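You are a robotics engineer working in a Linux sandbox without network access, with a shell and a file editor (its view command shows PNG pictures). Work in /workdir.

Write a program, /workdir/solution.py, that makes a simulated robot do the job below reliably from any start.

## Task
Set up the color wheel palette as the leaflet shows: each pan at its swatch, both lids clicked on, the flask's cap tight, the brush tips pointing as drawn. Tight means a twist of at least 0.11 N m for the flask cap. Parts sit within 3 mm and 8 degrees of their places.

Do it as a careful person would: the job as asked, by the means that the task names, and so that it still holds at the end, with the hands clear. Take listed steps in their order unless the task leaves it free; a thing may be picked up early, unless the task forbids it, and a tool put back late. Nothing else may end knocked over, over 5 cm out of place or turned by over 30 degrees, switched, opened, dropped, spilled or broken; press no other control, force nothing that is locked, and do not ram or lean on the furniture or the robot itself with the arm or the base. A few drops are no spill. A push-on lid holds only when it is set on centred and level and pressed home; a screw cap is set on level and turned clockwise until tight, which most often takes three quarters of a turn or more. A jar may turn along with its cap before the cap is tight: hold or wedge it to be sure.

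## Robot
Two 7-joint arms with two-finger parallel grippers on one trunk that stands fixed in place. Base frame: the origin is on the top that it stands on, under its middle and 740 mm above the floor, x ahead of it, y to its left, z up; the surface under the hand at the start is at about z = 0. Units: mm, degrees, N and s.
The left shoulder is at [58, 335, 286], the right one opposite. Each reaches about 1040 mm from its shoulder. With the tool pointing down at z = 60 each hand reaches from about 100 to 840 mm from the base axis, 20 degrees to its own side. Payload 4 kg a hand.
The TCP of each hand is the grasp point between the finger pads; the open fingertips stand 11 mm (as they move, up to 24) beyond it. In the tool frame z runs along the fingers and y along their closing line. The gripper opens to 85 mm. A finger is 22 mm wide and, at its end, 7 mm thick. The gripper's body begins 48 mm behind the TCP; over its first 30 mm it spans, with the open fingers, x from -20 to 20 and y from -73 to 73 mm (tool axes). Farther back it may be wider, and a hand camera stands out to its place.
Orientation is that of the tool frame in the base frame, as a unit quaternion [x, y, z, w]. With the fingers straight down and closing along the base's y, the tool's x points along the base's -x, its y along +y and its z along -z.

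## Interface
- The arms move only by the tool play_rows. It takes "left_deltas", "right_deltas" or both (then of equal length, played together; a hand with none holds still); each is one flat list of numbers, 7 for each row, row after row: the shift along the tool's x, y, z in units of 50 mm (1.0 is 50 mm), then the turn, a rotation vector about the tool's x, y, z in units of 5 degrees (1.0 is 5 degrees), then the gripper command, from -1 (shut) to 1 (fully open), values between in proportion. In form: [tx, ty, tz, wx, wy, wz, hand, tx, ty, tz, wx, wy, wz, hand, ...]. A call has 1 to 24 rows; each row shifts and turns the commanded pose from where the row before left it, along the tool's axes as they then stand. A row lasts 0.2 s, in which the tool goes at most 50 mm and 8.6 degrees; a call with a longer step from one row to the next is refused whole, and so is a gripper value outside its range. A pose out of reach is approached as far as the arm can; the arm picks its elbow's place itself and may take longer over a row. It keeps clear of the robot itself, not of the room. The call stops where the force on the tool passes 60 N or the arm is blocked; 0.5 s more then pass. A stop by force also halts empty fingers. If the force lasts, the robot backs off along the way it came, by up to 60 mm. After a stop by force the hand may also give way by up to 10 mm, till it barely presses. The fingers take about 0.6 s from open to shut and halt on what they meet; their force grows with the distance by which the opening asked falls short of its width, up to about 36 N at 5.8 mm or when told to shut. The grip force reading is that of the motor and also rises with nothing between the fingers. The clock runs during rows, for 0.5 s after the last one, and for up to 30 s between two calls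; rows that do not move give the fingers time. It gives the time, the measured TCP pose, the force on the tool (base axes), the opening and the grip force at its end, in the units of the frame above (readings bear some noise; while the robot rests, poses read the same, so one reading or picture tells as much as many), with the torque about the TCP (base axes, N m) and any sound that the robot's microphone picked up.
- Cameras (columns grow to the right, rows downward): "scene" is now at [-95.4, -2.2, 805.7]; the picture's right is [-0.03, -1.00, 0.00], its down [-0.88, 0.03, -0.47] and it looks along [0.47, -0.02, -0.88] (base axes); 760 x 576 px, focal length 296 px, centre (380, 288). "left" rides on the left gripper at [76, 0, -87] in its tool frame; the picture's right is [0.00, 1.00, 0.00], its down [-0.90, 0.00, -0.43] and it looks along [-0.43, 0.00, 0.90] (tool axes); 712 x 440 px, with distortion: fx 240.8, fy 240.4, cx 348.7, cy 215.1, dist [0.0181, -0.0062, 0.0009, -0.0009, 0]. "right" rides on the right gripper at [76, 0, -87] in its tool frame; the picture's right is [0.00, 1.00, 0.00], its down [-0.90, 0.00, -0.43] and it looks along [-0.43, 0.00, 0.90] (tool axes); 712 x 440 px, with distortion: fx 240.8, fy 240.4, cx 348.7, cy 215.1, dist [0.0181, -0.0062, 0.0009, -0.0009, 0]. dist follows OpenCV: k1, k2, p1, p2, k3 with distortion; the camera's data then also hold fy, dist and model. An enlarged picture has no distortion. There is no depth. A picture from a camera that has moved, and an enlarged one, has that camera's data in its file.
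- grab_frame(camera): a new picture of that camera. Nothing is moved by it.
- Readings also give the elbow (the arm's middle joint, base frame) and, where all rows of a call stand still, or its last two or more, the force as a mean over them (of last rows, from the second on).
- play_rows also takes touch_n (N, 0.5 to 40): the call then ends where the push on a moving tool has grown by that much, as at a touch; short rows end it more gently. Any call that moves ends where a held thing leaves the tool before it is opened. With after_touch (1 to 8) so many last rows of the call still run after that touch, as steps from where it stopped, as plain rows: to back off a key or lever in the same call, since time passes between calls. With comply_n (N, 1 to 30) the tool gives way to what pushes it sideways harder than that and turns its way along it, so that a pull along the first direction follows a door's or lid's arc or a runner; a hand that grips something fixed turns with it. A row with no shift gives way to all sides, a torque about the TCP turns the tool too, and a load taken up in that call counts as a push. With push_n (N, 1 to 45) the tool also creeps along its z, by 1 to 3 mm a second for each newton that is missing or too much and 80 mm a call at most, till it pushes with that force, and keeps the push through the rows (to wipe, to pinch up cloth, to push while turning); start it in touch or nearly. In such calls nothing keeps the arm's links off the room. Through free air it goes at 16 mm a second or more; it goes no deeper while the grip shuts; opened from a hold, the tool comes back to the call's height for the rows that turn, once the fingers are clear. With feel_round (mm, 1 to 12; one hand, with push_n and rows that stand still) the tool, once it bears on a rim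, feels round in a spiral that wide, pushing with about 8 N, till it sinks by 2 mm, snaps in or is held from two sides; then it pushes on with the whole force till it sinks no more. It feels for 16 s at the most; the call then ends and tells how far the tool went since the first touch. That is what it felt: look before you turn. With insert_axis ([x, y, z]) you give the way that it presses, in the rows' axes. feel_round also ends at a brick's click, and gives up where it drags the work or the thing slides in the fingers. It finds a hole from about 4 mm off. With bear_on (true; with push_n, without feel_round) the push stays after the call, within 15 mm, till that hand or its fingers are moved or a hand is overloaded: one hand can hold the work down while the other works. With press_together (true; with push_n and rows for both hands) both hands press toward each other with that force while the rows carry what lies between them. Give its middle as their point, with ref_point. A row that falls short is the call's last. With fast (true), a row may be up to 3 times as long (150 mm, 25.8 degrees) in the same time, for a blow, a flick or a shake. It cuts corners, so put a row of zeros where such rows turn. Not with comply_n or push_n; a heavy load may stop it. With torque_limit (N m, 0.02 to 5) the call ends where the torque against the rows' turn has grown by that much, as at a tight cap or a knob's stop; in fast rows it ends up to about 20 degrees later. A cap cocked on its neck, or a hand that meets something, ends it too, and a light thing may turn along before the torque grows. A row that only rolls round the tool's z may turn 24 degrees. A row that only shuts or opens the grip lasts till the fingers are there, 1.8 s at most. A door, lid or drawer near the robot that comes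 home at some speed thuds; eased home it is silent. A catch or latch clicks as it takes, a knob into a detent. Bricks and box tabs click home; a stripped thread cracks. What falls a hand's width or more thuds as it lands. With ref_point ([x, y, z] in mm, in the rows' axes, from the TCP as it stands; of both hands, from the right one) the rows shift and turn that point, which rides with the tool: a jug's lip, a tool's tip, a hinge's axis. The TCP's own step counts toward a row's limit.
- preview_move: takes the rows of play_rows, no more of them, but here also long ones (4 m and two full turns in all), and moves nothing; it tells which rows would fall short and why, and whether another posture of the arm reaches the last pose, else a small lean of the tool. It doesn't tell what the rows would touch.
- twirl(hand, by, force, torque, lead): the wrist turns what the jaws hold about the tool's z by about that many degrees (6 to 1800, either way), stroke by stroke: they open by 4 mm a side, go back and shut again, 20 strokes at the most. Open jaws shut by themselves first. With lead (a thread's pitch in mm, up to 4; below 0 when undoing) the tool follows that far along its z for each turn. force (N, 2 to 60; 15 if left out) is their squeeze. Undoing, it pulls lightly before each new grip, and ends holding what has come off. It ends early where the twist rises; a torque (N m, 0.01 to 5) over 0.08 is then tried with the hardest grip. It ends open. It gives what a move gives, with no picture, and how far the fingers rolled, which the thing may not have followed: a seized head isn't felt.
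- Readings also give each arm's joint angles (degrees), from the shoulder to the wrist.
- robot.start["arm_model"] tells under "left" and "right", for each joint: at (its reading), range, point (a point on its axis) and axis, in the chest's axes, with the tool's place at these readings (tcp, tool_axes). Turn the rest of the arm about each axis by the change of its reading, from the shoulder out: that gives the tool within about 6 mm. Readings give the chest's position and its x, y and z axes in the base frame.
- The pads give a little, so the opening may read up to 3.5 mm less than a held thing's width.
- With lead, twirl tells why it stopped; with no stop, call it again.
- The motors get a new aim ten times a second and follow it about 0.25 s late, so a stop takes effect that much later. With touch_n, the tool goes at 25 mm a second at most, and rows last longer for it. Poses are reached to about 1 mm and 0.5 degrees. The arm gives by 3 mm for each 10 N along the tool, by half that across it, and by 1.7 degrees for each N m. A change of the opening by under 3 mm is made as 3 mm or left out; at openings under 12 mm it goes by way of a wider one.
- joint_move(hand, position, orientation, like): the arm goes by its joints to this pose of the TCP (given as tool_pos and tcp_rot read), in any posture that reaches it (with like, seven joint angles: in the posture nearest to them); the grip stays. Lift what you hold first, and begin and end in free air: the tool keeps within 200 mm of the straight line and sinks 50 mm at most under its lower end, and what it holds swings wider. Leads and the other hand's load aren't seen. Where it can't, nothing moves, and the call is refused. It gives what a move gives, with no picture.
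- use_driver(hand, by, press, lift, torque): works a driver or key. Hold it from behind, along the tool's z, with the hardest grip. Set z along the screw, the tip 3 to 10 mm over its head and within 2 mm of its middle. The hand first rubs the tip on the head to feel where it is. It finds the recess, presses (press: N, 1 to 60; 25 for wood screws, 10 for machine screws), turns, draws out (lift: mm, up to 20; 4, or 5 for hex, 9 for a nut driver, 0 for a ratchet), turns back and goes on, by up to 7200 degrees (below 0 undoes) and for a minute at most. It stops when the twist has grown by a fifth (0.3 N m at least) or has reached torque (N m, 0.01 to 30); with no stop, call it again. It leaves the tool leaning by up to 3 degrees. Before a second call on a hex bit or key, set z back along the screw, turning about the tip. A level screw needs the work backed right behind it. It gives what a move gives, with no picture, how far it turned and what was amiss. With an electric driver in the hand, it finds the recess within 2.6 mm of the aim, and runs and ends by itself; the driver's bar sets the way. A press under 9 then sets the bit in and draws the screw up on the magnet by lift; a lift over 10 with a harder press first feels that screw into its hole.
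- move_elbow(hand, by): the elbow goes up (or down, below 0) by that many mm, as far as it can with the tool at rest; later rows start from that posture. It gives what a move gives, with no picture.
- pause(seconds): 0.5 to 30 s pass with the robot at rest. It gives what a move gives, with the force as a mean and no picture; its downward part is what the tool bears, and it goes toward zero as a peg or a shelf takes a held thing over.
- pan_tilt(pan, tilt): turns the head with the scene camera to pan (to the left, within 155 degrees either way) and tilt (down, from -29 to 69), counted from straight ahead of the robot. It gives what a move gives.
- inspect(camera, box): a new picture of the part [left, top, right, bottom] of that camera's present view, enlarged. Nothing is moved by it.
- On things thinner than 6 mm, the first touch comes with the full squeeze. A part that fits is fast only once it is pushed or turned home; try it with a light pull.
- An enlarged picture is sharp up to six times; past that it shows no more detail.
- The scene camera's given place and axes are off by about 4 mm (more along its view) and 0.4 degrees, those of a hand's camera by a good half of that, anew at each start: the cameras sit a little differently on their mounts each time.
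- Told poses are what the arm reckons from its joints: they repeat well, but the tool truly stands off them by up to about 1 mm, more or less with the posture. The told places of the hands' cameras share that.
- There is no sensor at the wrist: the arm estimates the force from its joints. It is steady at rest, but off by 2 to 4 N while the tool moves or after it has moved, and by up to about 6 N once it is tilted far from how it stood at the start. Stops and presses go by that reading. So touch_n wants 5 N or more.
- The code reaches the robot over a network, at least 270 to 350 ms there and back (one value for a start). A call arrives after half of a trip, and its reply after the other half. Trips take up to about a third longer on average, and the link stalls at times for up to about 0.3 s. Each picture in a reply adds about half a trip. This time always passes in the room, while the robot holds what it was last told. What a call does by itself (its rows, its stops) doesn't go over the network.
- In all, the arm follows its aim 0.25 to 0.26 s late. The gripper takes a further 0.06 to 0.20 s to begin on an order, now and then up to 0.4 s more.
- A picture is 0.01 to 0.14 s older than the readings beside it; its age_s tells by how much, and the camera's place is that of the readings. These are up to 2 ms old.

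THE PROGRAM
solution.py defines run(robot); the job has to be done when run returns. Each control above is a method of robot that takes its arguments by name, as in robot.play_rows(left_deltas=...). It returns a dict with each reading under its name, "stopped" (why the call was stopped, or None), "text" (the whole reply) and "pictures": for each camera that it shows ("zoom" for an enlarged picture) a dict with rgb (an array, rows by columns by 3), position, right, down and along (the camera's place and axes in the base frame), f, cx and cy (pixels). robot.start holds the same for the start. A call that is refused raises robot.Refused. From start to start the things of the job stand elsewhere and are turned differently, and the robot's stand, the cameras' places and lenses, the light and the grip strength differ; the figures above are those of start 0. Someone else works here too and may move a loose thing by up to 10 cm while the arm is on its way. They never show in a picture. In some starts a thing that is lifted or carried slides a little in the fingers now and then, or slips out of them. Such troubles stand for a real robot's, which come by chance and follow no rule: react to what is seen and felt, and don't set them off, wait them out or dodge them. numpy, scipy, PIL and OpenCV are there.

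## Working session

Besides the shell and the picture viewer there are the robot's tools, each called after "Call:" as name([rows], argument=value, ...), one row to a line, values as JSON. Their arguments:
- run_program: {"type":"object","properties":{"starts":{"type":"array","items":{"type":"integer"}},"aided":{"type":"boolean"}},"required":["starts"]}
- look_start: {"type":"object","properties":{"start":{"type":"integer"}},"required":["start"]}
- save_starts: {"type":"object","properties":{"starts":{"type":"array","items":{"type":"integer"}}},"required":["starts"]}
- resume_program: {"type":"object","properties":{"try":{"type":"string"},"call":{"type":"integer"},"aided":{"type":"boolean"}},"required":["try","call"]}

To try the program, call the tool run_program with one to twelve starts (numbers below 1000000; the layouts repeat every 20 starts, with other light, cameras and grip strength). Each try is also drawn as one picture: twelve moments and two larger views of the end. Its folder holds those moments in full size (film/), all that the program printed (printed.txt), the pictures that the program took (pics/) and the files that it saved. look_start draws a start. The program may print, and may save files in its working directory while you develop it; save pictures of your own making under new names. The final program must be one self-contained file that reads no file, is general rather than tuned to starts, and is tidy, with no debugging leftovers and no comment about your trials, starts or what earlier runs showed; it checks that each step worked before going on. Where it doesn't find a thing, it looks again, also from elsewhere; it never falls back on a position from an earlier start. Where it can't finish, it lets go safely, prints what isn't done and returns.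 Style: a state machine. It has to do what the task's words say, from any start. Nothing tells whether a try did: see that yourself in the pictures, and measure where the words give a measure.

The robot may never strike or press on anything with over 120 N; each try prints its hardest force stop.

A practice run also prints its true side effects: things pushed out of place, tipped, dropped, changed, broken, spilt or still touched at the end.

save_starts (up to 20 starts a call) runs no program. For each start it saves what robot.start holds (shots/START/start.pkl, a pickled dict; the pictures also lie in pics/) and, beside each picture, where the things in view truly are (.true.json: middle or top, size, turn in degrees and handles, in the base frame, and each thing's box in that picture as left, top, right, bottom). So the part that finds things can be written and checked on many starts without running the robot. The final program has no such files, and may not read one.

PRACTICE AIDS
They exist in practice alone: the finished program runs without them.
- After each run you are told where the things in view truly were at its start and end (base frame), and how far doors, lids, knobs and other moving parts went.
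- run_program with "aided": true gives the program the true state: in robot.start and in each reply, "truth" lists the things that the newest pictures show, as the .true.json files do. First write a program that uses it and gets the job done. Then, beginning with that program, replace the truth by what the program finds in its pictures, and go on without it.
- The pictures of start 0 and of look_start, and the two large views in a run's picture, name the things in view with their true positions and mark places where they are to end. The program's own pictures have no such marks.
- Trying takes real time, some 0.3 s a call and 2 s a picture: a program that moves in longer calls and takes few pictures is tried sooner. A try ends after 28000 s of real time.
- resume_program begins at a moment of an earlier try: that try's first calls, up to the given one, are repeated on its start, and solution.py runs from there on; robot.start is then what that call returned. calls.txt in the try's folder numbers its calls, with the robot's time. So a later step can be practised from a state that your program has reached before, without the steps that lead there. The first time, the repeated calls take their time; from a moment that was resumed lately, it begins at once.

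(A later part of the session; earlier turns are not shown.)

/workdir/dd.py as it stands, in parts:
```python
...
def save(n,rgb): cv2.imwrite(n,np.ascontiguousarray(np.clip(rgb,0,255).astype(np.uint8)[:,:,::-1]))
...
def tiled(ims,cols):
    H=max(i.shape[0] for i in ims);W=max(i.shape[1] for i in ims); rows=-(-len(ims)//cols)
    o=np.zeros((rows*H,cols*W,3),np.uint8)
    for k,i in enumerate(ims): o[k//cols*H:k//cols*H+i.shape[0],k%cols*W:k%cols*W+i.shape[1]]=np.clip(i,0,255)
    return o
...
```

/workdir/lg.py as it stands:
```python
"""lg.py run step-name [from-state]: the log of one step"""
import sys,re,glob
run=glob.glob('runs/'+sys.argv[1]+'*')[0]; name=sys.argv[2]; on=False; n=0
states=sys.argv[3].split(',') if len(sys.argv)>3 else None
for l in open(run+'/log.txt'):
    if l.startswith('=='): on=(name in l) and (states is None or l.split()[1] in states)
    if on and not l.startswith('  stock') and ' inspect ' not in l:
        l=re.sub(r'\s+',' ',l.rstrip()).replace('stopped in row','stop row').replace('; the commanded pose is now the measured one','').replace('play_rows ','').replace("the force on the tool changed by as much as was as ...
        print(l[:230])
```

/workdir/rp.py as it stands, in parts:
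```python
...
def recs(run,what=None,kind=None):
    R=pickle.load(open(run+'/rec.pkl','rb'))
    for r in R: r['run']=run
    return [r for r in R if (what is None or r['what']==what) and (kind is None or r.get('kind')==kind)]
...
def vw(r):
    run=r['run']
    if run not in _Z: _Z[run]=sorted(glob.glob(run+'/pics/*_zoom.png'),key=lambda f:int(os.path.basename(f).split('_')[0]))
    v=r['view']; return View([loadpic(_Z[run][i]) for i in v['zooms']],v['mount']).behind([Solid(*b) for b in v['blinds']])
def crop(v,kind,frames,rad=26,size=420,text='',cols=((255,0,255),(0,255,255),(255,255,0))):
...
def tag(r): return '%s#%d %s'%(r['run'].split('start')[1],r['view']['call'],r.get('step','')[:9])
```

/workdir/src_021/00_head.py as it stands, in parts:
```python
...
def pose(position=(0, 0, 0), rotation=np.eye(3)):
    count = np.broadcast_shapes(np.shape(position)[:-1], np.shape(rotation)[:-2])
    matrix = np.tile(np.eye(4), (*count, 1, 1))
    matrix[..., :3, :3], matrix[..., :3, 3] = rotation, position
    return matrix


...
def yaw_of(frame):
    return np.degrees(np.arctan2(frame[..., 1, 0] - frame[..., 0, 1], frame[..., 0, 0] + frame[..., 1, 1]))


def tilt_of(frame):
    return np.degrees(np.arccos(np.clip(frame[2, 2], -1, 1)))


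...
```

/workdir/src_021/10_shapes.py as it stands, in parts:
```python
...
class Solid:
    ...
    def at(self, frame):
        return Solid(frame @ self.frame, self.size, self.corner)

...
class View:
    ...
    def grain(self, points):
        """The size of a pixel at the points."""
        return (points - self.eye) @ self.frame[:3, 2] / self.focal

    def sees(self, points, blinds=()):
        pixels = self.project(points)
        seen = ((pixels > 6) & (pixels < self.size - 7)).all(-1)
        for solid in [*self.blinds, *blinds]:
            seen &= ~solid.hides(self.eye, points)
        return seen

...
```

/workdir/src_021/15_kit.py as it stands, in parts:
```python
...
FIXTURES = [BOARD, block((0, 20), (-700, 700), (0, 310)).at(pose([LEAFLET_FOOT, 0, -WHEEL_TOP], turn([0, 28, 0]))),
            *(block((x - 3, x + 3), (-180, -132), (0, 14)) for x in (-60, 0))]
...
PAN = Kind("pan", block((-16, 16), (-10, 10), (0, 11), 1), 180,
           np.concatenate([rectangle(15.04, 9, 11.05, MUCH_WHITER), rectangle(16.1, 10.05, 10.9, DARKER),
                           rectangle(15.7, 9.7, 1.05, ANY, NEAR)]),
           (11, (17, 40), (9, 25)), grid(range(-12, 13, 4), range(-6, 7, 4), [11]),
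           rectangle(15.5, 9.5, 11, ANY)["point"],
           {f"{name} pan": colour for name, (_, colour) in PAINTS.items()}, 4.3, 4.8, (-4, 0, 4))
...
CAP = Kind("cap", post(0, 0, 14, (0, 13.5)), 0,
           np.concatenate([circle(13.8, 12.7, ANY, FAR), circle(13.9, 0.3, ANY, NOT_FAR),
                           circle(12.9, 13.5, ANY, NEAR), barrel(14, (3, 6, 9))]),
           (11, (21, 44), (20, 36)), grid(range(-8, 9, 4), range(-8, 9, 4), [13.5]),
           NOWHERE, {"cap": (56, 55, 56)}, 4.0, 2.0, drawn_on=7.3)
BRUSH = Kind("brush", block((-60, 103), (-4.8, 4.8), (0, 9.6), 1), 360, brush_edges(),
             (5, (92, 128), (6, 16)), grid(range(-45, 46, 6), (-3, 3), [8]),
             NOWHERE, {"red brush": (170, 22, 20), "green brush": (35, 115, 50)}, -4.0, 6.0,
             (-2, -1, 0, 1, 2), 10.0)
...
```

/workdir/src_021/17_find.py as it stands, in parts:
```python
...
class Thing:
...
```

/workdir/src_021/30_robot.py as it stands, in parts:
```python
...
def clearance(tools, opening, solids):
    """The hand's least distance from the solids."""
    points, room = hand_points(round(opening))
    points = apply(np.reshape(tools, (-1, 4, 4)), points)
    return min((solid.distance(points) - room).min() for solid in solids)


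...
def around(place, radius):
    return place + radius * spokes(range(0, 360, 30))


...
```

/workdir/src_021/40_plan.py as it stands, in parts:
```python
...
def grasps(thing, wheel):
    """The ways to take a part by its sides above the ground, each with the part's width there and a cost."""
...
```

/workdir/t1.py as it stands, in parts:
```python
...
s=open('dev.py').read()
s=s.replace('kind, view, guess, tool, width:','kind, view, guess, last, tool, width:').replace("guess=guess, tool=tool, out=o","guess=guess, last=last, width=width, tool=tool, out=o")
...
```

View /workdir/runs/020_start63/film.png

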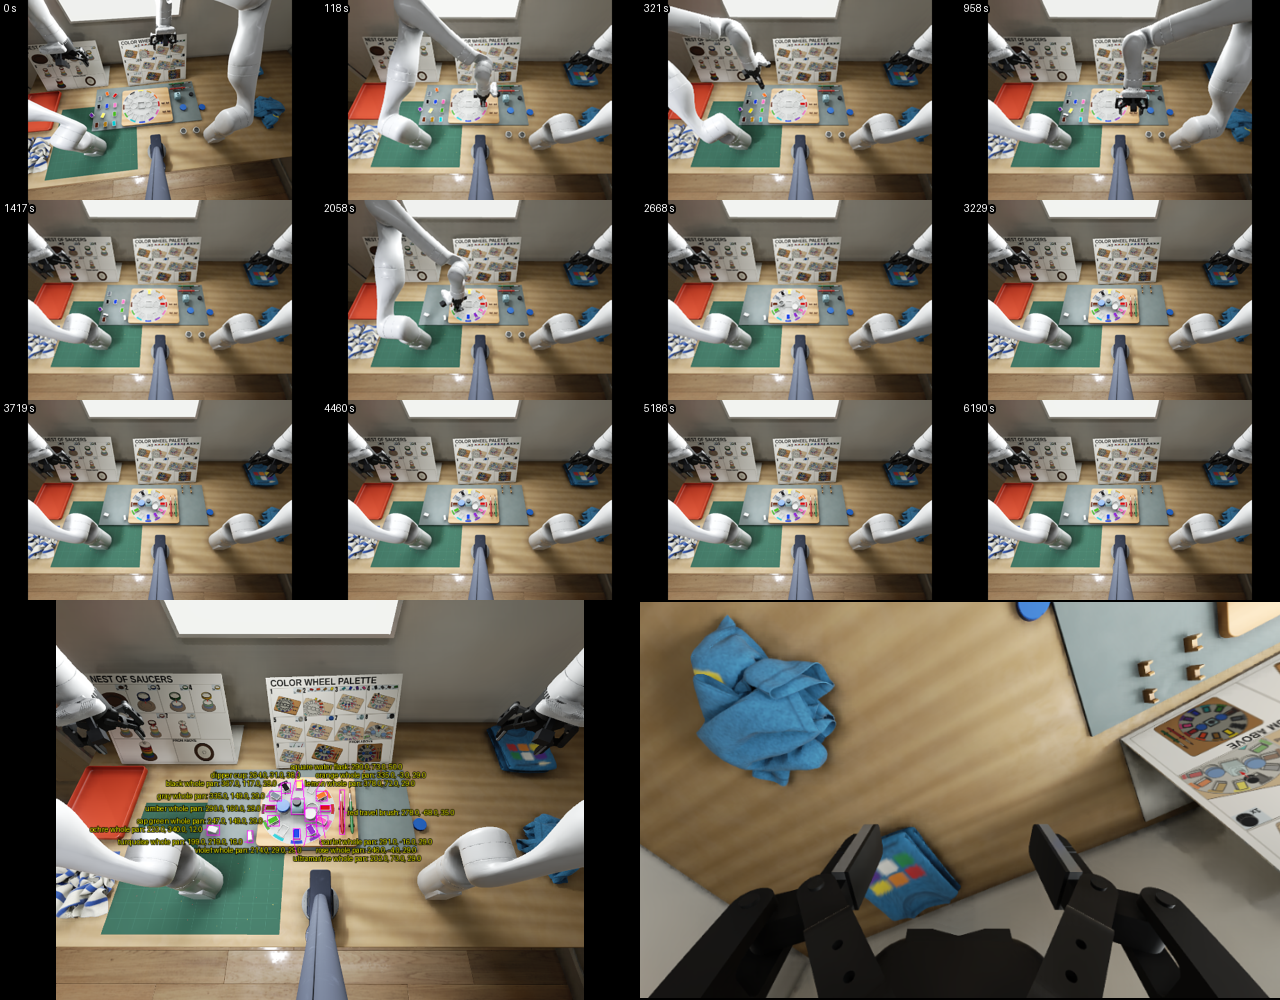

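```bash
cd /workdir && for r in runs/01[3-9]_* runs/02*; do [ -f $r/printed.txt ] && grep -H "slipped\|slid too far\|not show in the fingers" $r/printed.txt; done | sed 's/runs.//; s/.printed.txt//' | cut -c1-110; ls -d runs/01[3-9]_* runs/02* | wc -l
```

```text
013_start5:ochre pan, seat: it has slid too far in the fingers
013_start7:black pan, carry: it slipped out of the fingers
016_start7:umber pan, seat: it has slid too far in the fingers
016_start7:umber pan, recover: it slipped out of the fingers
016_start7:umber pan, seat: it has slid too far in the fingers
016_start7:umber pan, seat: it has slid too far in the fingers
016_start7:umber pan, seat: it has slid too far in the fingers
016_start7:umber pan, seat: it has slid too far in the fingers
016_start7:flask's cap, seat: it has slid too far in the fingers
017_start16:umber pan, seat: it has slid too far in the fingers
019_start102:gray pan, carry: it slipped out of the fingers
019_start105:ochre pan, seat: it does not show in the fingers
019_start107:orange pan, carry: it slipped out of the fingers
019_start107:gray pan, carry: it slipped out of the fingers
020_start61:flask's cap, seat: it has slid too far in the fingers
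020_start62:flask's cap, seat: it has slid too far in the fingers
020_start63:orange pan, recover: it slipped out of the fingers
020_start63:ochre pan, carry: it slipped out of the fingers
020_start63:sap green pan, seat: it has slid too far in the fingers
020_start63:left cup, seat: it does not show in the fingers
61
```

```bash
cd /workdir && python lg.py 020_start63 "ochre" GRASP,CARRY,RECOVER | head -14;  python lg.py 019_start102 "" CARRY | grep -B3 -A1 "slipped" ; python lg.py 019_start107 "" CARRY | grep -B3 -A1 "slipped"; grep -c . runs/020_start63/log.txt
```

```text
== GRASP ochre pan (real 263 cpu 36)
 #214 l n6 p[212.7, 298.4, 56.2] F[-0.5, 0.6, 1.4] w34.4 t380
 near [189.88 296.71 6.19] yaw 3.0 tilt 0.0 agr 1.00 odd 0.12 moved [0.3 0.4 0.2] 0.1 vs ochre whol [-0.1 -0.3 -0.3]
 #216 l n1 p[207.7, 298.0, 47.0] F[-0.3, 0.4, 1.8] w34.4 t382
 #217 l n5 {'touch_n': 7.0} p[199.7, 297.4, 31.4] F[-0.5, -0.2, 2.1] w34.4 t384
 #218 l n1 p[202.4, 297.4, 35.5] F[-0.5, -0.2, 1.7] w34.4 t385
 #219 l n1 p[202.5, 297.4, 35.6] F[-0.7, -0.3, 2.3] w20.0 t386
== RECOVER ochre pan (real 269 cpu 37)
 #222 l n1 p[251.5, 297.0, 78.0] F[-0.7, -0.1, 1.8] w8.0 t390
 #223 l n3 p[251.5, 297.2, 160.5] F[-0.2, 0.0, 2.7] w8.0 t392
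 #224 l n1 p[251.3, 297.3, 161.0] F[-0.3, -0.3, 2.9] w85.2 t393
== RECOVER ochre pan (real 488 cpu 97)
== RECOVER ochre pan (real 718 cpu 158)
== RECOVER ochre pan (real 2249 cpu 499)
== CARRY gray pan (real 495 cpu 22)
 #230 l n4 p[444.6, 355.6, 77.3] F[-0.8, -0.1, -0.4] w20.0 t360
 #231 l n12 p[425.0, 289.8, 77.5] F[0.2, 0.8, 0.6] w0.0 t362 stop row 5 (left hand): the held thing left the tool
!! SETBACK CARRY it slipped out of the fingers
== CARRY gray pan (real 532 cpu 24)
 #33 l n12 p[339.7, 40.3, 76.3] F[-0.1, -0.5, -0.5] w20.0 t84
== CARRY orange pan (real 136 cpu 11)
 #52 l n4 p[425.2, 347.2, 78.8] F[-1.1, -0.1, -0.2] w0.0 t109 stop row 4 (left hand): the held thing left the tool
!! SETBACK CARRY it slipped out of the fingers
== CARRY orange pan (real 173 cpu 14)
--
== CARRY gray pan (real 533 cpu 23)
 #239 l n4 p[425.6, 399.1, 78.5] F[-0.7, 1.0, -1.6] w20.0 t406
 #240 l n14 p[405.4, 299.9, 77.5] F[-1.6, 0.8, -0.7] w0.0 t409 stop row 8 (left hand): the held thing left the tool
!! SETBACK CARRY it slipped out of the fingers
== CARRY gray pan (real 567 cpu 26)
3622
```

```bash
cd /workdir && cat > t7.py <<'E'
from rp import *
def best(run,p,n=2,rad=55):
    out=[]
    R=recs(run,'stock')
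    R=R[len(R)//3:]
    for r in R[::max(1,len(R)//40)]:
        if len(r['view']['zooms'])>4: continue
        v=vw(r)
        if v.sees(around(np.array(p,float),25)).all(): out.append((float(v.grain(np.array(p,float))),r,v))
    out.sort(key=lambda o:o[0])
    res=[];eyes=[]
    for g,r,v in out:
        if all(norm(v.eye-e)>60 for e in eyes):
            eyes.append(v.eye); res.append(crop(v,PAN,[pose(p)],rad,330,tag(r)+' g%.2f'%g,cols=[None]))
        if len(res)==n: break
    return res
ims=[]
for run,p in (('62',[380,44,28]),('62',[311,215,12]),('63',[264,31,30]),('63',[199,219,10]),('63',[227,340,8])):
    ims+=best('runs/020_start'+run,p)
save('v/d5.png',tiled(ims,4))
E
python t7.py; grep -A3 "== APPROACH green brush" runs/020_start68/log.txt | grep -v "^--" | tail -8 | cut -c1-250; grep "stock" runs/020_start68/log.txt | tail -3 | cut -c1-200
```

```text
== APPROACH green brush (real 1495 cpu 276)
!! SETBACK APPROACH no hand can bring it to its place
== RECOVER green brush (real 1495 cpu 276)
== SEARCH green brush (real 1495 cpu 276)
== APPROACH green brush (real 1502 cpu 279)
!! SETBACK APPROACH no hand can bring it to its place
== RECOVER green brush (real 1503 cpu 279)
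== CHOOSE green brush (real 1503 cpu 279)
  stock 1 gree[ 315 -237  41]0.9
  stock 1 gree[ 316 -239  36]0.9
  stock 1 gree[ 318 -235  45]0.9
```

View /workdir/v/d5.png

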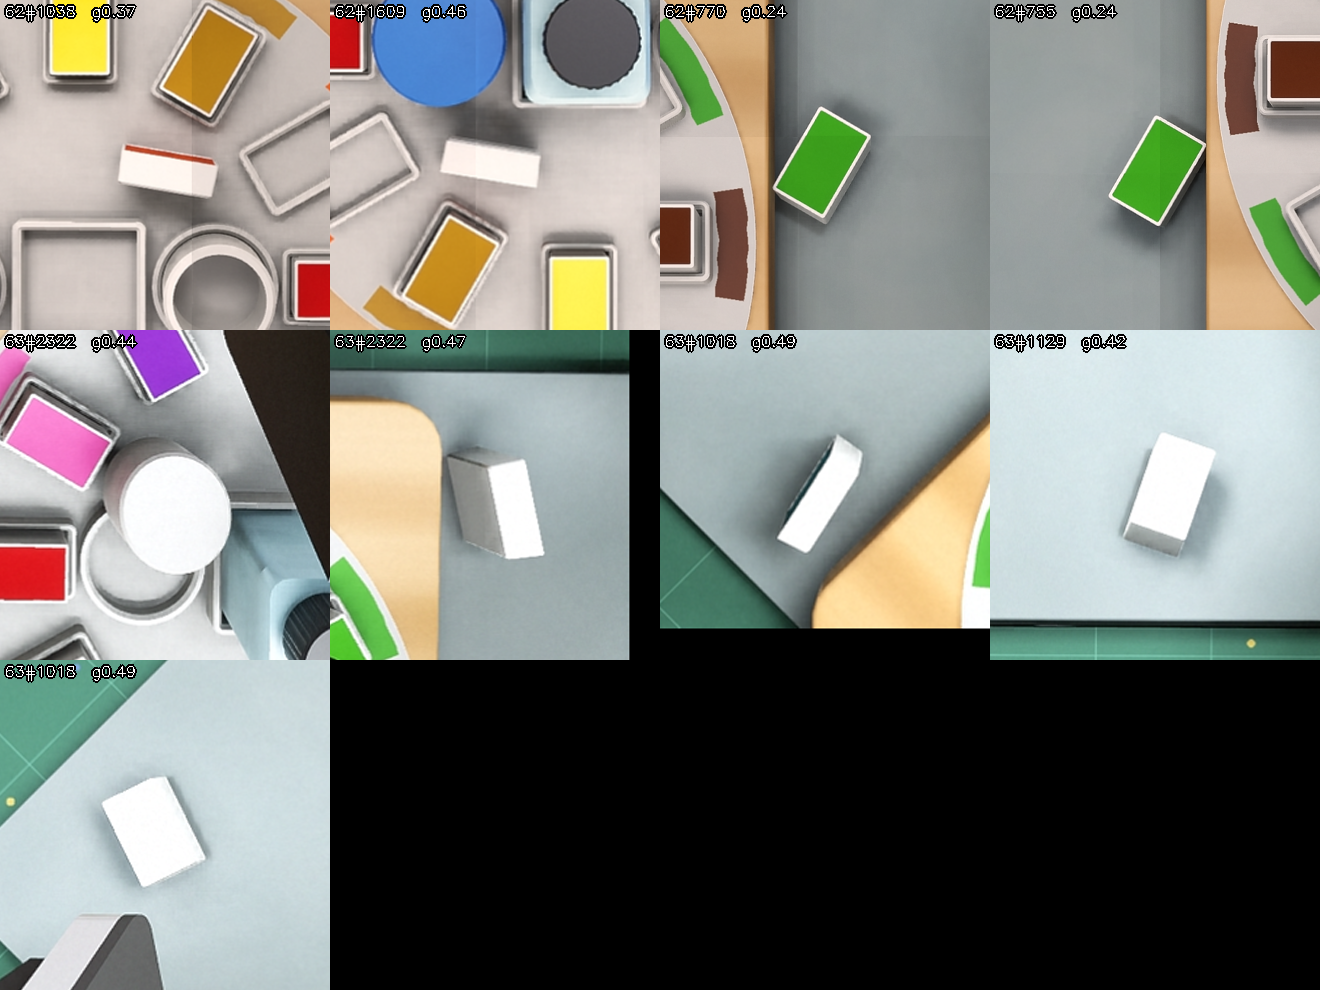

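```bash
cd /workdir && cat > t8.py <<'E'
from rp import *
ims=[]
for r in recs('runs/020_start61'):
    if r.get('kind')=='cap' and r['what'] in('near','held'):
        ims.append(crop(vw(r),CAP,[r['out'][0]],30,320,tag(r)+' %s %.2f'%(r['what'],r['out'][1]),cols=[None]))
ims=ims[:2]+ims[-6:]
R=recs('runs/020_start68','stock')
for r in (R[-1],R[-2],R[-4],R[-6]):
    t=[t for t in r['things'] if t[0]=='brush']
    if t: ims.append(crop(vw(r),BRUSH,[t[0][1]],110,320,tag(r)+' tilt %.0f'%tilt_of(t[0][1]),cols=[None])); print(t[0][1][:3,3],yaw_of(t[0][1]),tilt_of(t[0][1]),t[0][1][2,:3],r['wheel'][:3,3])
save('v/d5.png',tiled(ims,4))
E
python t8.py; python lg.py 020_start61 "cap" SEAT,SCREW,UNSCREW | grep -v "wheel\|keys" | tail -22
```

```text
[ 317.66 -235.12   39.82] 12.339396134569228 0.05974021499337149 [-0.  0.  1.] [338.54 -76.77  22.79]
[ 316.38 -239.23   31.05] 12.891884899309307 0.0048850630181348125 [0. 0. 1.] [338.54 -76.77  22.79]
[ 315.78 -239.17   32.15] 12.77019044438042 0.0042341819226836466 [-0.  0.  1.] [338.54 -76.77  22.79]
[ 315.9  -239.3    31.52] 12.824046059965651 0.0006226164437652686 [0. 0. 1.] [338.54 -76.77  22.79]
 #740 r n3 p[291.9, 119.9, 106.4] F[-0.5, -0.2, 0.3] w28.0 t1469
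 held [-0.42 -0.65 23.55] dr [ -0.1 -25.1 -0. ] d [-0.01 -0.65 -3. ] agr 0.93
 off seat [-0.04 -0.43 9.54] r[-18.9 2.8 0.2]
!! SETBACK SEAT it has slid too far in the fingers
== SEAT flask's cap (real 1103 cpu 244)
 held [-0.19 -0.69 27.48] dr [ 0.1 -0.8 0. ] d [-0.55 -0.69 -0.16] agr 0.95
 off seat [-0.42 -0.39 15.01] r[-0.5 -0.5 -0.1]
 #766 r n1 p[291.5, 122.5, 111.0] F[0.6, -0.1, -0.7] w27.5 t1514
 #767 r n3 p[290.8, 121.4, 106.8] F[1.3, -1.8, -0.1] w27.5 t1516
 held [-0.18 -0.7 27.5 ] dr [ 0.1 -0.7 0. ] d [-0.54 -0.7 -0.14] agr 0.98
 off seat [-0.33 0.29 5.95] r[ 0.3 0. -0. ]
 #769 r n9 {'touch_n': 7.0} p[290.7, 122.2, 100.7] F[0.9, -1.0, 0.5] w27.5 t1519 stop row 9 (right hand): TOUCH
 down [-0.02 0.83 -0.2 ] r[ 0.1 -0.1 -0.1]
 down [-0.02 0.83 -0.2 ] r[ 0.1 -0.1 -0.1]
== SCREW flask's cap (real 1110 cpu 245)
 #770 twirl r n0 p[292.8, 121.8, 101.3] F[1.4, 1.0, -1.5] w41.5 t1568 fingers rolled: 720.0 | strokes: 5
 #771 twirl r n0 p[292.4, 121.2, 104.6] F[-0.3, -0.9, 1.7] w0.0 t1601 fingers rolled: 290.0 | strokes: 3 | stopped: the grip shut on nothing
!! SETBACK SCREW it does not get tight on its thread
== UNSCREW flask's cap (real 1184 cpu 245)
 #772 twirl r n0 p[292.4, 121.3, 104.7] F[-0.5, -1.1, 1.2] w0.0 t1603 fingers rolled: 0.0 | strokes: 0 | stopped: the jaws are shut, and hold nothing
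 #773 r n1 p[292.4, 121.3, 104.7] F[-0.4, -1.1, 1.3] w0.0 t1604
!! SETBACK UNSCREW the fingers did not close on it
```

View /workdir/v/d5.png

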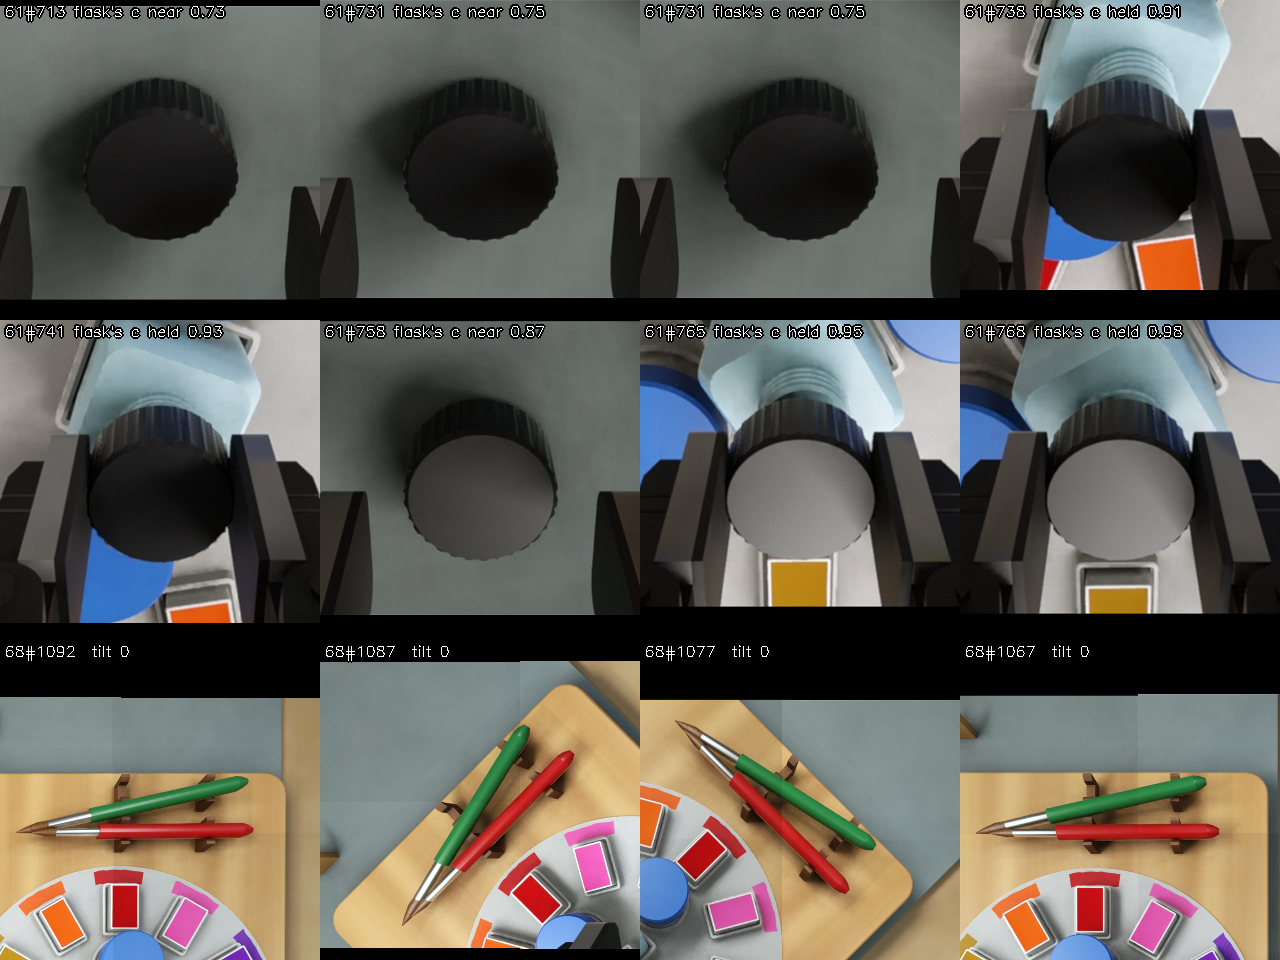

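```bash
cd /workdir && for r in runs/019_* runs/021_* runs/020_*; do echo -n "$(basename $r) "; awk '/^== SEAT flask.s cap/{f=1} f&&/^  down/{d=$0} f&&/touch_n/{t=$0} /twirl/{ if(!p){match(t,/p\[[^]]*\]/); printf "%s %s | ", substr(d,7,34), substr(t,RSTART,RLENGTH); p=1}; match($0,/p\[[^]]*\]/); a=substr($0,RSTART,RLENGTH); match($0,/rolled: [0-9.]*/); printf "%s %s ", a, substr($0,RSTART+7,RLENGTH-7)} END{print ""}' $r/log.txt; done | sed 's/  */ /g' | cut -c1-190; python lg.py 020_start68 "green brush" | grep -A12 "DROP green" | head -40
```

```text
019_start100 [ 0.12 -0.22 -0.23] r[-0.3 -0.1 p[341.7, 22.7, 101.1] | p[340.0, 22.8, 97.6] 720.0 p[338.9, 22.7, 96.6] 354.0 
019_start101 [ 0.47 0.25 -0.25] r[ 0.1 0.2 - p[289.8, 124.2, 101.4] | p[289.0, 122.6, 97.2] 720.0 p[289.0, 123.7, 96.3] 361.0 
019_start102 [-0.64 0. -0.73] r[ 0. 0.2 - p[340.0, 74.0, 100.2] | p[340.6, 72.8, 96.6] 720.0 p[340.1, 72.6, 94.7] 346.0 
019_start103 [-0.33 -0.03 -0.58] r[0. 0.5 0.1 p[290.1, 73.6, 100.4] | p[289.5, 72.3, 97.9] 720.0 p[289.3, 72.2, 95.8] 351.0 
019_start104 [-0.17 0.02 -0.95] r[ 0.3 0.4 - p[339.8, 22.0, 99.9] | p[340.4, 23.0, 97.2] 720.0 p[340.1, 22.6, 95.4] 357.0 
019_start105 [ 0.58 0.36 -0.4 ] r[-0.1 0.1 p[340.5, -76.6, 101.1] | p[340.4, -76.9, 96.9] 720.0 p[341.4, -77.3, 95.5] 357.0 
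019_start106 [-0.09 -0.18 -0.51] r[ 0.1 0.1 - p[339.4, 73.0, 100.3] | p[338.9, 73.6, 96.1] 720.0 p[339.6, 72.8, 95.7] 351.0 
019_start107 [-0.25 -0.42 -0.17] r[0.1 0. 0.1 p[339.0, 123.0, 100.2] | p[340.2, 123.1, 96.2] 720.0 p[339.7, 122.0, 95.0] 335.0 
019_start108 [-0.26 0.48 -0.18] r[ 0.3 -0.4 - p[341.0, -77.3, 100.8] | p[340.4, -76.2, 98.1] 720.0 p[340.2, -76.2, 96.7] 343.0 
019_start109 [-0.47 -0.81 -0.59] r[-0. 0.1 p[339.4, 122.9, 100.5] | p[339.5, 122.3, 96.7] 720.0 p[340.2, 122.5, 95.5] 351.0 
019_start110 [ 0.85 0.22 -0.84] r[ 0. -0.1 p[290.1, -26.4, 100.5] | p[289.6, -26.3, 97.6] 720.0 p[290.0, -26.5, 96.9] 340.0 
019_start111 [-0.14 0.07 -0.3 ] r[ 0.3 0.3 - p[340.3, 123.5, 101.7] | p[339.8, 123.0, 98.5] 720.0 p[340.3, 122.9, 96.8] 343.0 
021_start112 [ 0.26 0.18 -0.27] r[-0.2 0.2 - p[340.4, 25.6, 101.3] | p[338.8, 23.9, 98.3] 720.0 p[338.9, 24.3, 98.3] 342.0 
021_start113 [-0.73 0.12 -0.53] r[ 0.2 0.4 - p[339.9, 73.5, 100.5] | p[340.2, 72.7, 97.3] 720.0 p[340.5, 73.3, 95.1] 344.0 
021_start114 [-0.29 0.09 -0.37] r[-0.1 0.4 p[339.5, 123.3, 100.5] | p[340.0, 122.5, 96.9] 720.0 p[339.9, 123.2, 94.8] 353.0 
021_start115 [ 0.66 -0.28 -0.73] r[ 0.3 -0.3 - p[340.3, 123.7, 101.0] | p[339.9, 123.4, 97.8] 720.0 p[341.2, 122.8, 96.1] 353.0 
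021_start116 [-0. -0.13 -0.28] r[ 0. -0. - p[341.2, 26.1, 101.2] | p[341.2, 23.0, 97.9] 720.0 p[340.9, 22.6, 95.9] 356.0 
021_start117 [ 0.4 0.5 -0.38] r[-0.2 0.3 - p[339.5, 24.3, 101.2] | p[338.8, 23.8, 98.8] 720.0 p[340.0, 24.3, 98.1] 353.0 
020_start60 [-0.57 0.58 -0.07] r[ 0.4 -0.2 - p[341.0, 20.8, 101.5] | p[339.6, 22.7, 99.5] 720.0 p[339.5, 22.2, 99.2] 345.0 
020_start61 [-0.02 0.83 -0.2 ] r[ 0.1 -0.1 - p[290.7, 122.2, 100.7] | p[292.8, 121.8, 101.3] 720.0 p[292.4, 121.2, 104.6] 290.0 p[292.4, 121.3, 104.7] 0.0 
020_start62 [ 0.64 0.55 -0.04] r[ 0.1 0.1 - p[339.9, 73.9, 100.8] | p[340.4, 73.0, 96.8] 720.0 p[341.0, 72.5, 96.2] 359.0 
020_start63 [-0.2 0.64 -0.33] r[-0.1 -0.3 p[290.5, 72.1, 100.5] | p[290.1, 72.7, 96.5] 720.0 p[290.4, 72.3, 94.8] 339.0 
020_start68 [-0.28 -0.85 -0.55] r[-0.4 0.4 - p[338.6, -78.5, 106.5] | p[340.0, -77.5, 97.2] 720.0 p[340.3, -78.1, 95.4] 337.0 
020_start69 [0.73 0.79 0.07] r[ 0.1 -0.4 0.1 p[341.8, 123.9, 100.7] | p[339.9, 122.9, 97.3] 720.0 p[340.2, 123.7, 96.1] 344.0 
== CARRY-DROP green brush
 #854 r n4 p[483.7, -334.4, 84.8] F[0.3, 1.0, -0.1] w9.5 t1619
 #855 r n1 p[483.7, -334.3, 84.4] F[0.2, 1.1, -0.1] w9.5 t1620
 #856 r n14 p[307.6, -246.3, 84.0] F[-0.8, 0.5, 1.3] w25.1 t1624
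 DROP green brush at row 13 of 14 near [ 307. -248. 84.] height 64.35624249821385
!! SETBACK CARRY dropped on purpose
== RECOVER green brush (real 1195 cpu 192)
 #857 r n3 p[307.6, -246.0, 163.9] F[0.8, 0.5, -0.3] w25.1 t1626
 #858 r n1 p[307.6, -245.8, 163.6] F[0.9, 0.2, -0.1] w85.1 t1627
== SEARCH green brush (real 1196 cpu 192)
 #859 joint_move r n0 p[375.6, -250.3, 220.1] F[0.3, 2.2, 0.1] w85.1 t1639
== CHOOSE green brush (real 1205 cpu 194)
== APPROACH green brush (real 1205 cpu 194)
!! SETBACK APPROACH no hand can bring it to its place
== RECOVER green brush (real 1206 cpu 194)
== SEARCH green brush (real 1206 cpu 194)
 #864 joint_move r n0 p[299.7, -350.2, 220.0] F[-0.6, 0.6, -2.4] w85.1 t1647
```

```bash
cd /workdir && cat > t9.py <<'E'
from rp import *
R=[r for r in recs('runs/020_start68','stock') if 859<r['view']['call']<900]
for r in R[:5]:
    t=[t for t in r['things'] if t[0]=='brush' and t[1][2,3]>20][0]
    th=Thing(BRUSH,t[1],1,{'green brush':0},.3); wheel=r['wheel']
    print(r['view']['call'],t[1][:3,3],yaw_of(t[1]),tilt_of(t[1]),(inv(wheel)@t[1])[:3,3])
    try: H,W,C=grasps(th,wheel)
    except Setback as e: print(e); continue
    for h,c in list(zip(H,C))[:3]:
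        print('  ',c,[round(clearance(th.frame@h,17.6,[s.at(wheel)]),1) for s in FIXTURES])
E
python t9.py; grep -B1 -A3 "== GRASP green brush" runs/020_start68/log.txt | head; grep "plan.*thing" runs/020_start68/log.txt | tail -8 | cut -c1-170
```

```text
863 [ 319.15 -245.27   21.44] 39.47848439175599 7.552684646209861 [ -18.6  -168.63   -1.11]
   62.32665921880725 [np.float64(1.7), np.float64(166.5), np.float64(15.1), np.float64(0.0)]
   62.32665921880725 [np.float64(1.7), np.float64(148.8), np.float64(15.1), np.float64(0.0)]
868 [ 320.24 -245.65   32.06] 40.75412065288127 0.03188127399364105 [ -17.54 -168.99    9.52]
   0.0 [np.float64(5.4), np.float64(168.6), np.float64(16.0), np.float64(0.0)]
   30.0 [np.float64(4.5), np.float64(158.8), np.float64(17.1), np.float64(0.0)]
   60.0 [np.float64(4.5), np.float64(144.9), np.float64(18.3), np.float64(0.0)]
  plan right thing [ 483.62 -334.38   17.71] yaw -90.1 tilt 0.0 agr 1.00 odd 0.04  lean -0 w 10/24 spin 90 h 64 q [ -41.   42.  -67.  102.   43.   65. -130.]
== GRASP green brush (real 1186 cpu 192)
   #848 play_rows r n5  p[483.4, -333.1, 65.2] F[0.5, 1.7, 0.2] w23.2 t1611 
   #849 inspect right [181, 111, 512, 316]
  near [ 483.91 -334.43   18.06] yaw -90.2 tilt 0.1 agr 0.97 odd 0.11 moved [ 0.3 -0.   0.4] 0.1 
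  plan right thing [ 354.61 -172.4    26.5 ] yaw 44.9 tilt 26.0 agr 0.91 odd 0.12 vs scarlet wh [18.6 -7.3  3.6] lean -0 w 28/36 spin 15 h 88 q [-12.  53. -59.  84.  27. 
  plan right thing [ 354.61 -172.4    26.5 ] yaw 44.9 tilt 26.0 agr 1.00 odd 0.17 vs scarlet wh [18.6 -7.3  3.6] lean -0 w 28/36 spin 15 h 88 q [-12.  53. -59.  84.  27. 
  plan right thing [ 483.82 -334.94   17.9 ] yaw -90.2 tilt 0.0 agr 0.97 odd 0.04  lean -0 w 10/24 spin 90 h 64 q [ -41.   42.  -67.  102.   43.   65. -130.]
  plan right thing [ 483.62 -334.38   17.71] yaw -90.1 tilt 0.0 agr 1.00 odd 0.04  lean -0 w 10/24 spin 90 h 64 q [ -41.   42.  -67.  102.   43.   65. -130.]
  plan right thing [ 443.79 -334.68   17.75] yaw -90.3 tilt 0.0 agr 1.00 odd 0.01 vs red travel [-1.2 18.3 -0.4] lean -0 w 10/24 spin 90 h 64 q [-45.  39. -69. 109.  41. 
  plan right thing [ 443.79 -334.68   17.75] yaw -90.3 tilt 0.0 agr 1.00 odd 0.00 vs red travel [-1.2 18.3 -0.4] lean -0 w 10/24 spin 90 h 64 q [-45.  39. -69. 109.  41. 
  plan right thing [ 308.26 -218.02   24.85] yaw -1.0 tilt 0.0 agr 0.94 odd 0.00 vs red travel [-19.7  -1.  -11.4] lean -0 w 10/18 spin 1 h 64 q [-36.  29. -81. 127.  36.
  plan left thing [ 308.64 -217.17   38.49] yaw 0.1 tilt 0.0 agr 1.00 odd 0.00 vs red travel [-19.4  -0.2   2.3] lean -0 w 10/18 spin -0 h 64 q [ 43.  58. -59.  62.  47. Traceback (most recent call last):
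  File "/workdir/t9.py", line 4, in <module>
    t=[t for t in r['things'] if t[0]=='brush' and t[1][2,3]>20][0]
      ~~~~~~~~~~~~~~~~~~~~~~~~~~~~~~~~~~~~~~~~~~~~~~~~~~~~~~~~~~^^^
IndexError: list index out of range
```

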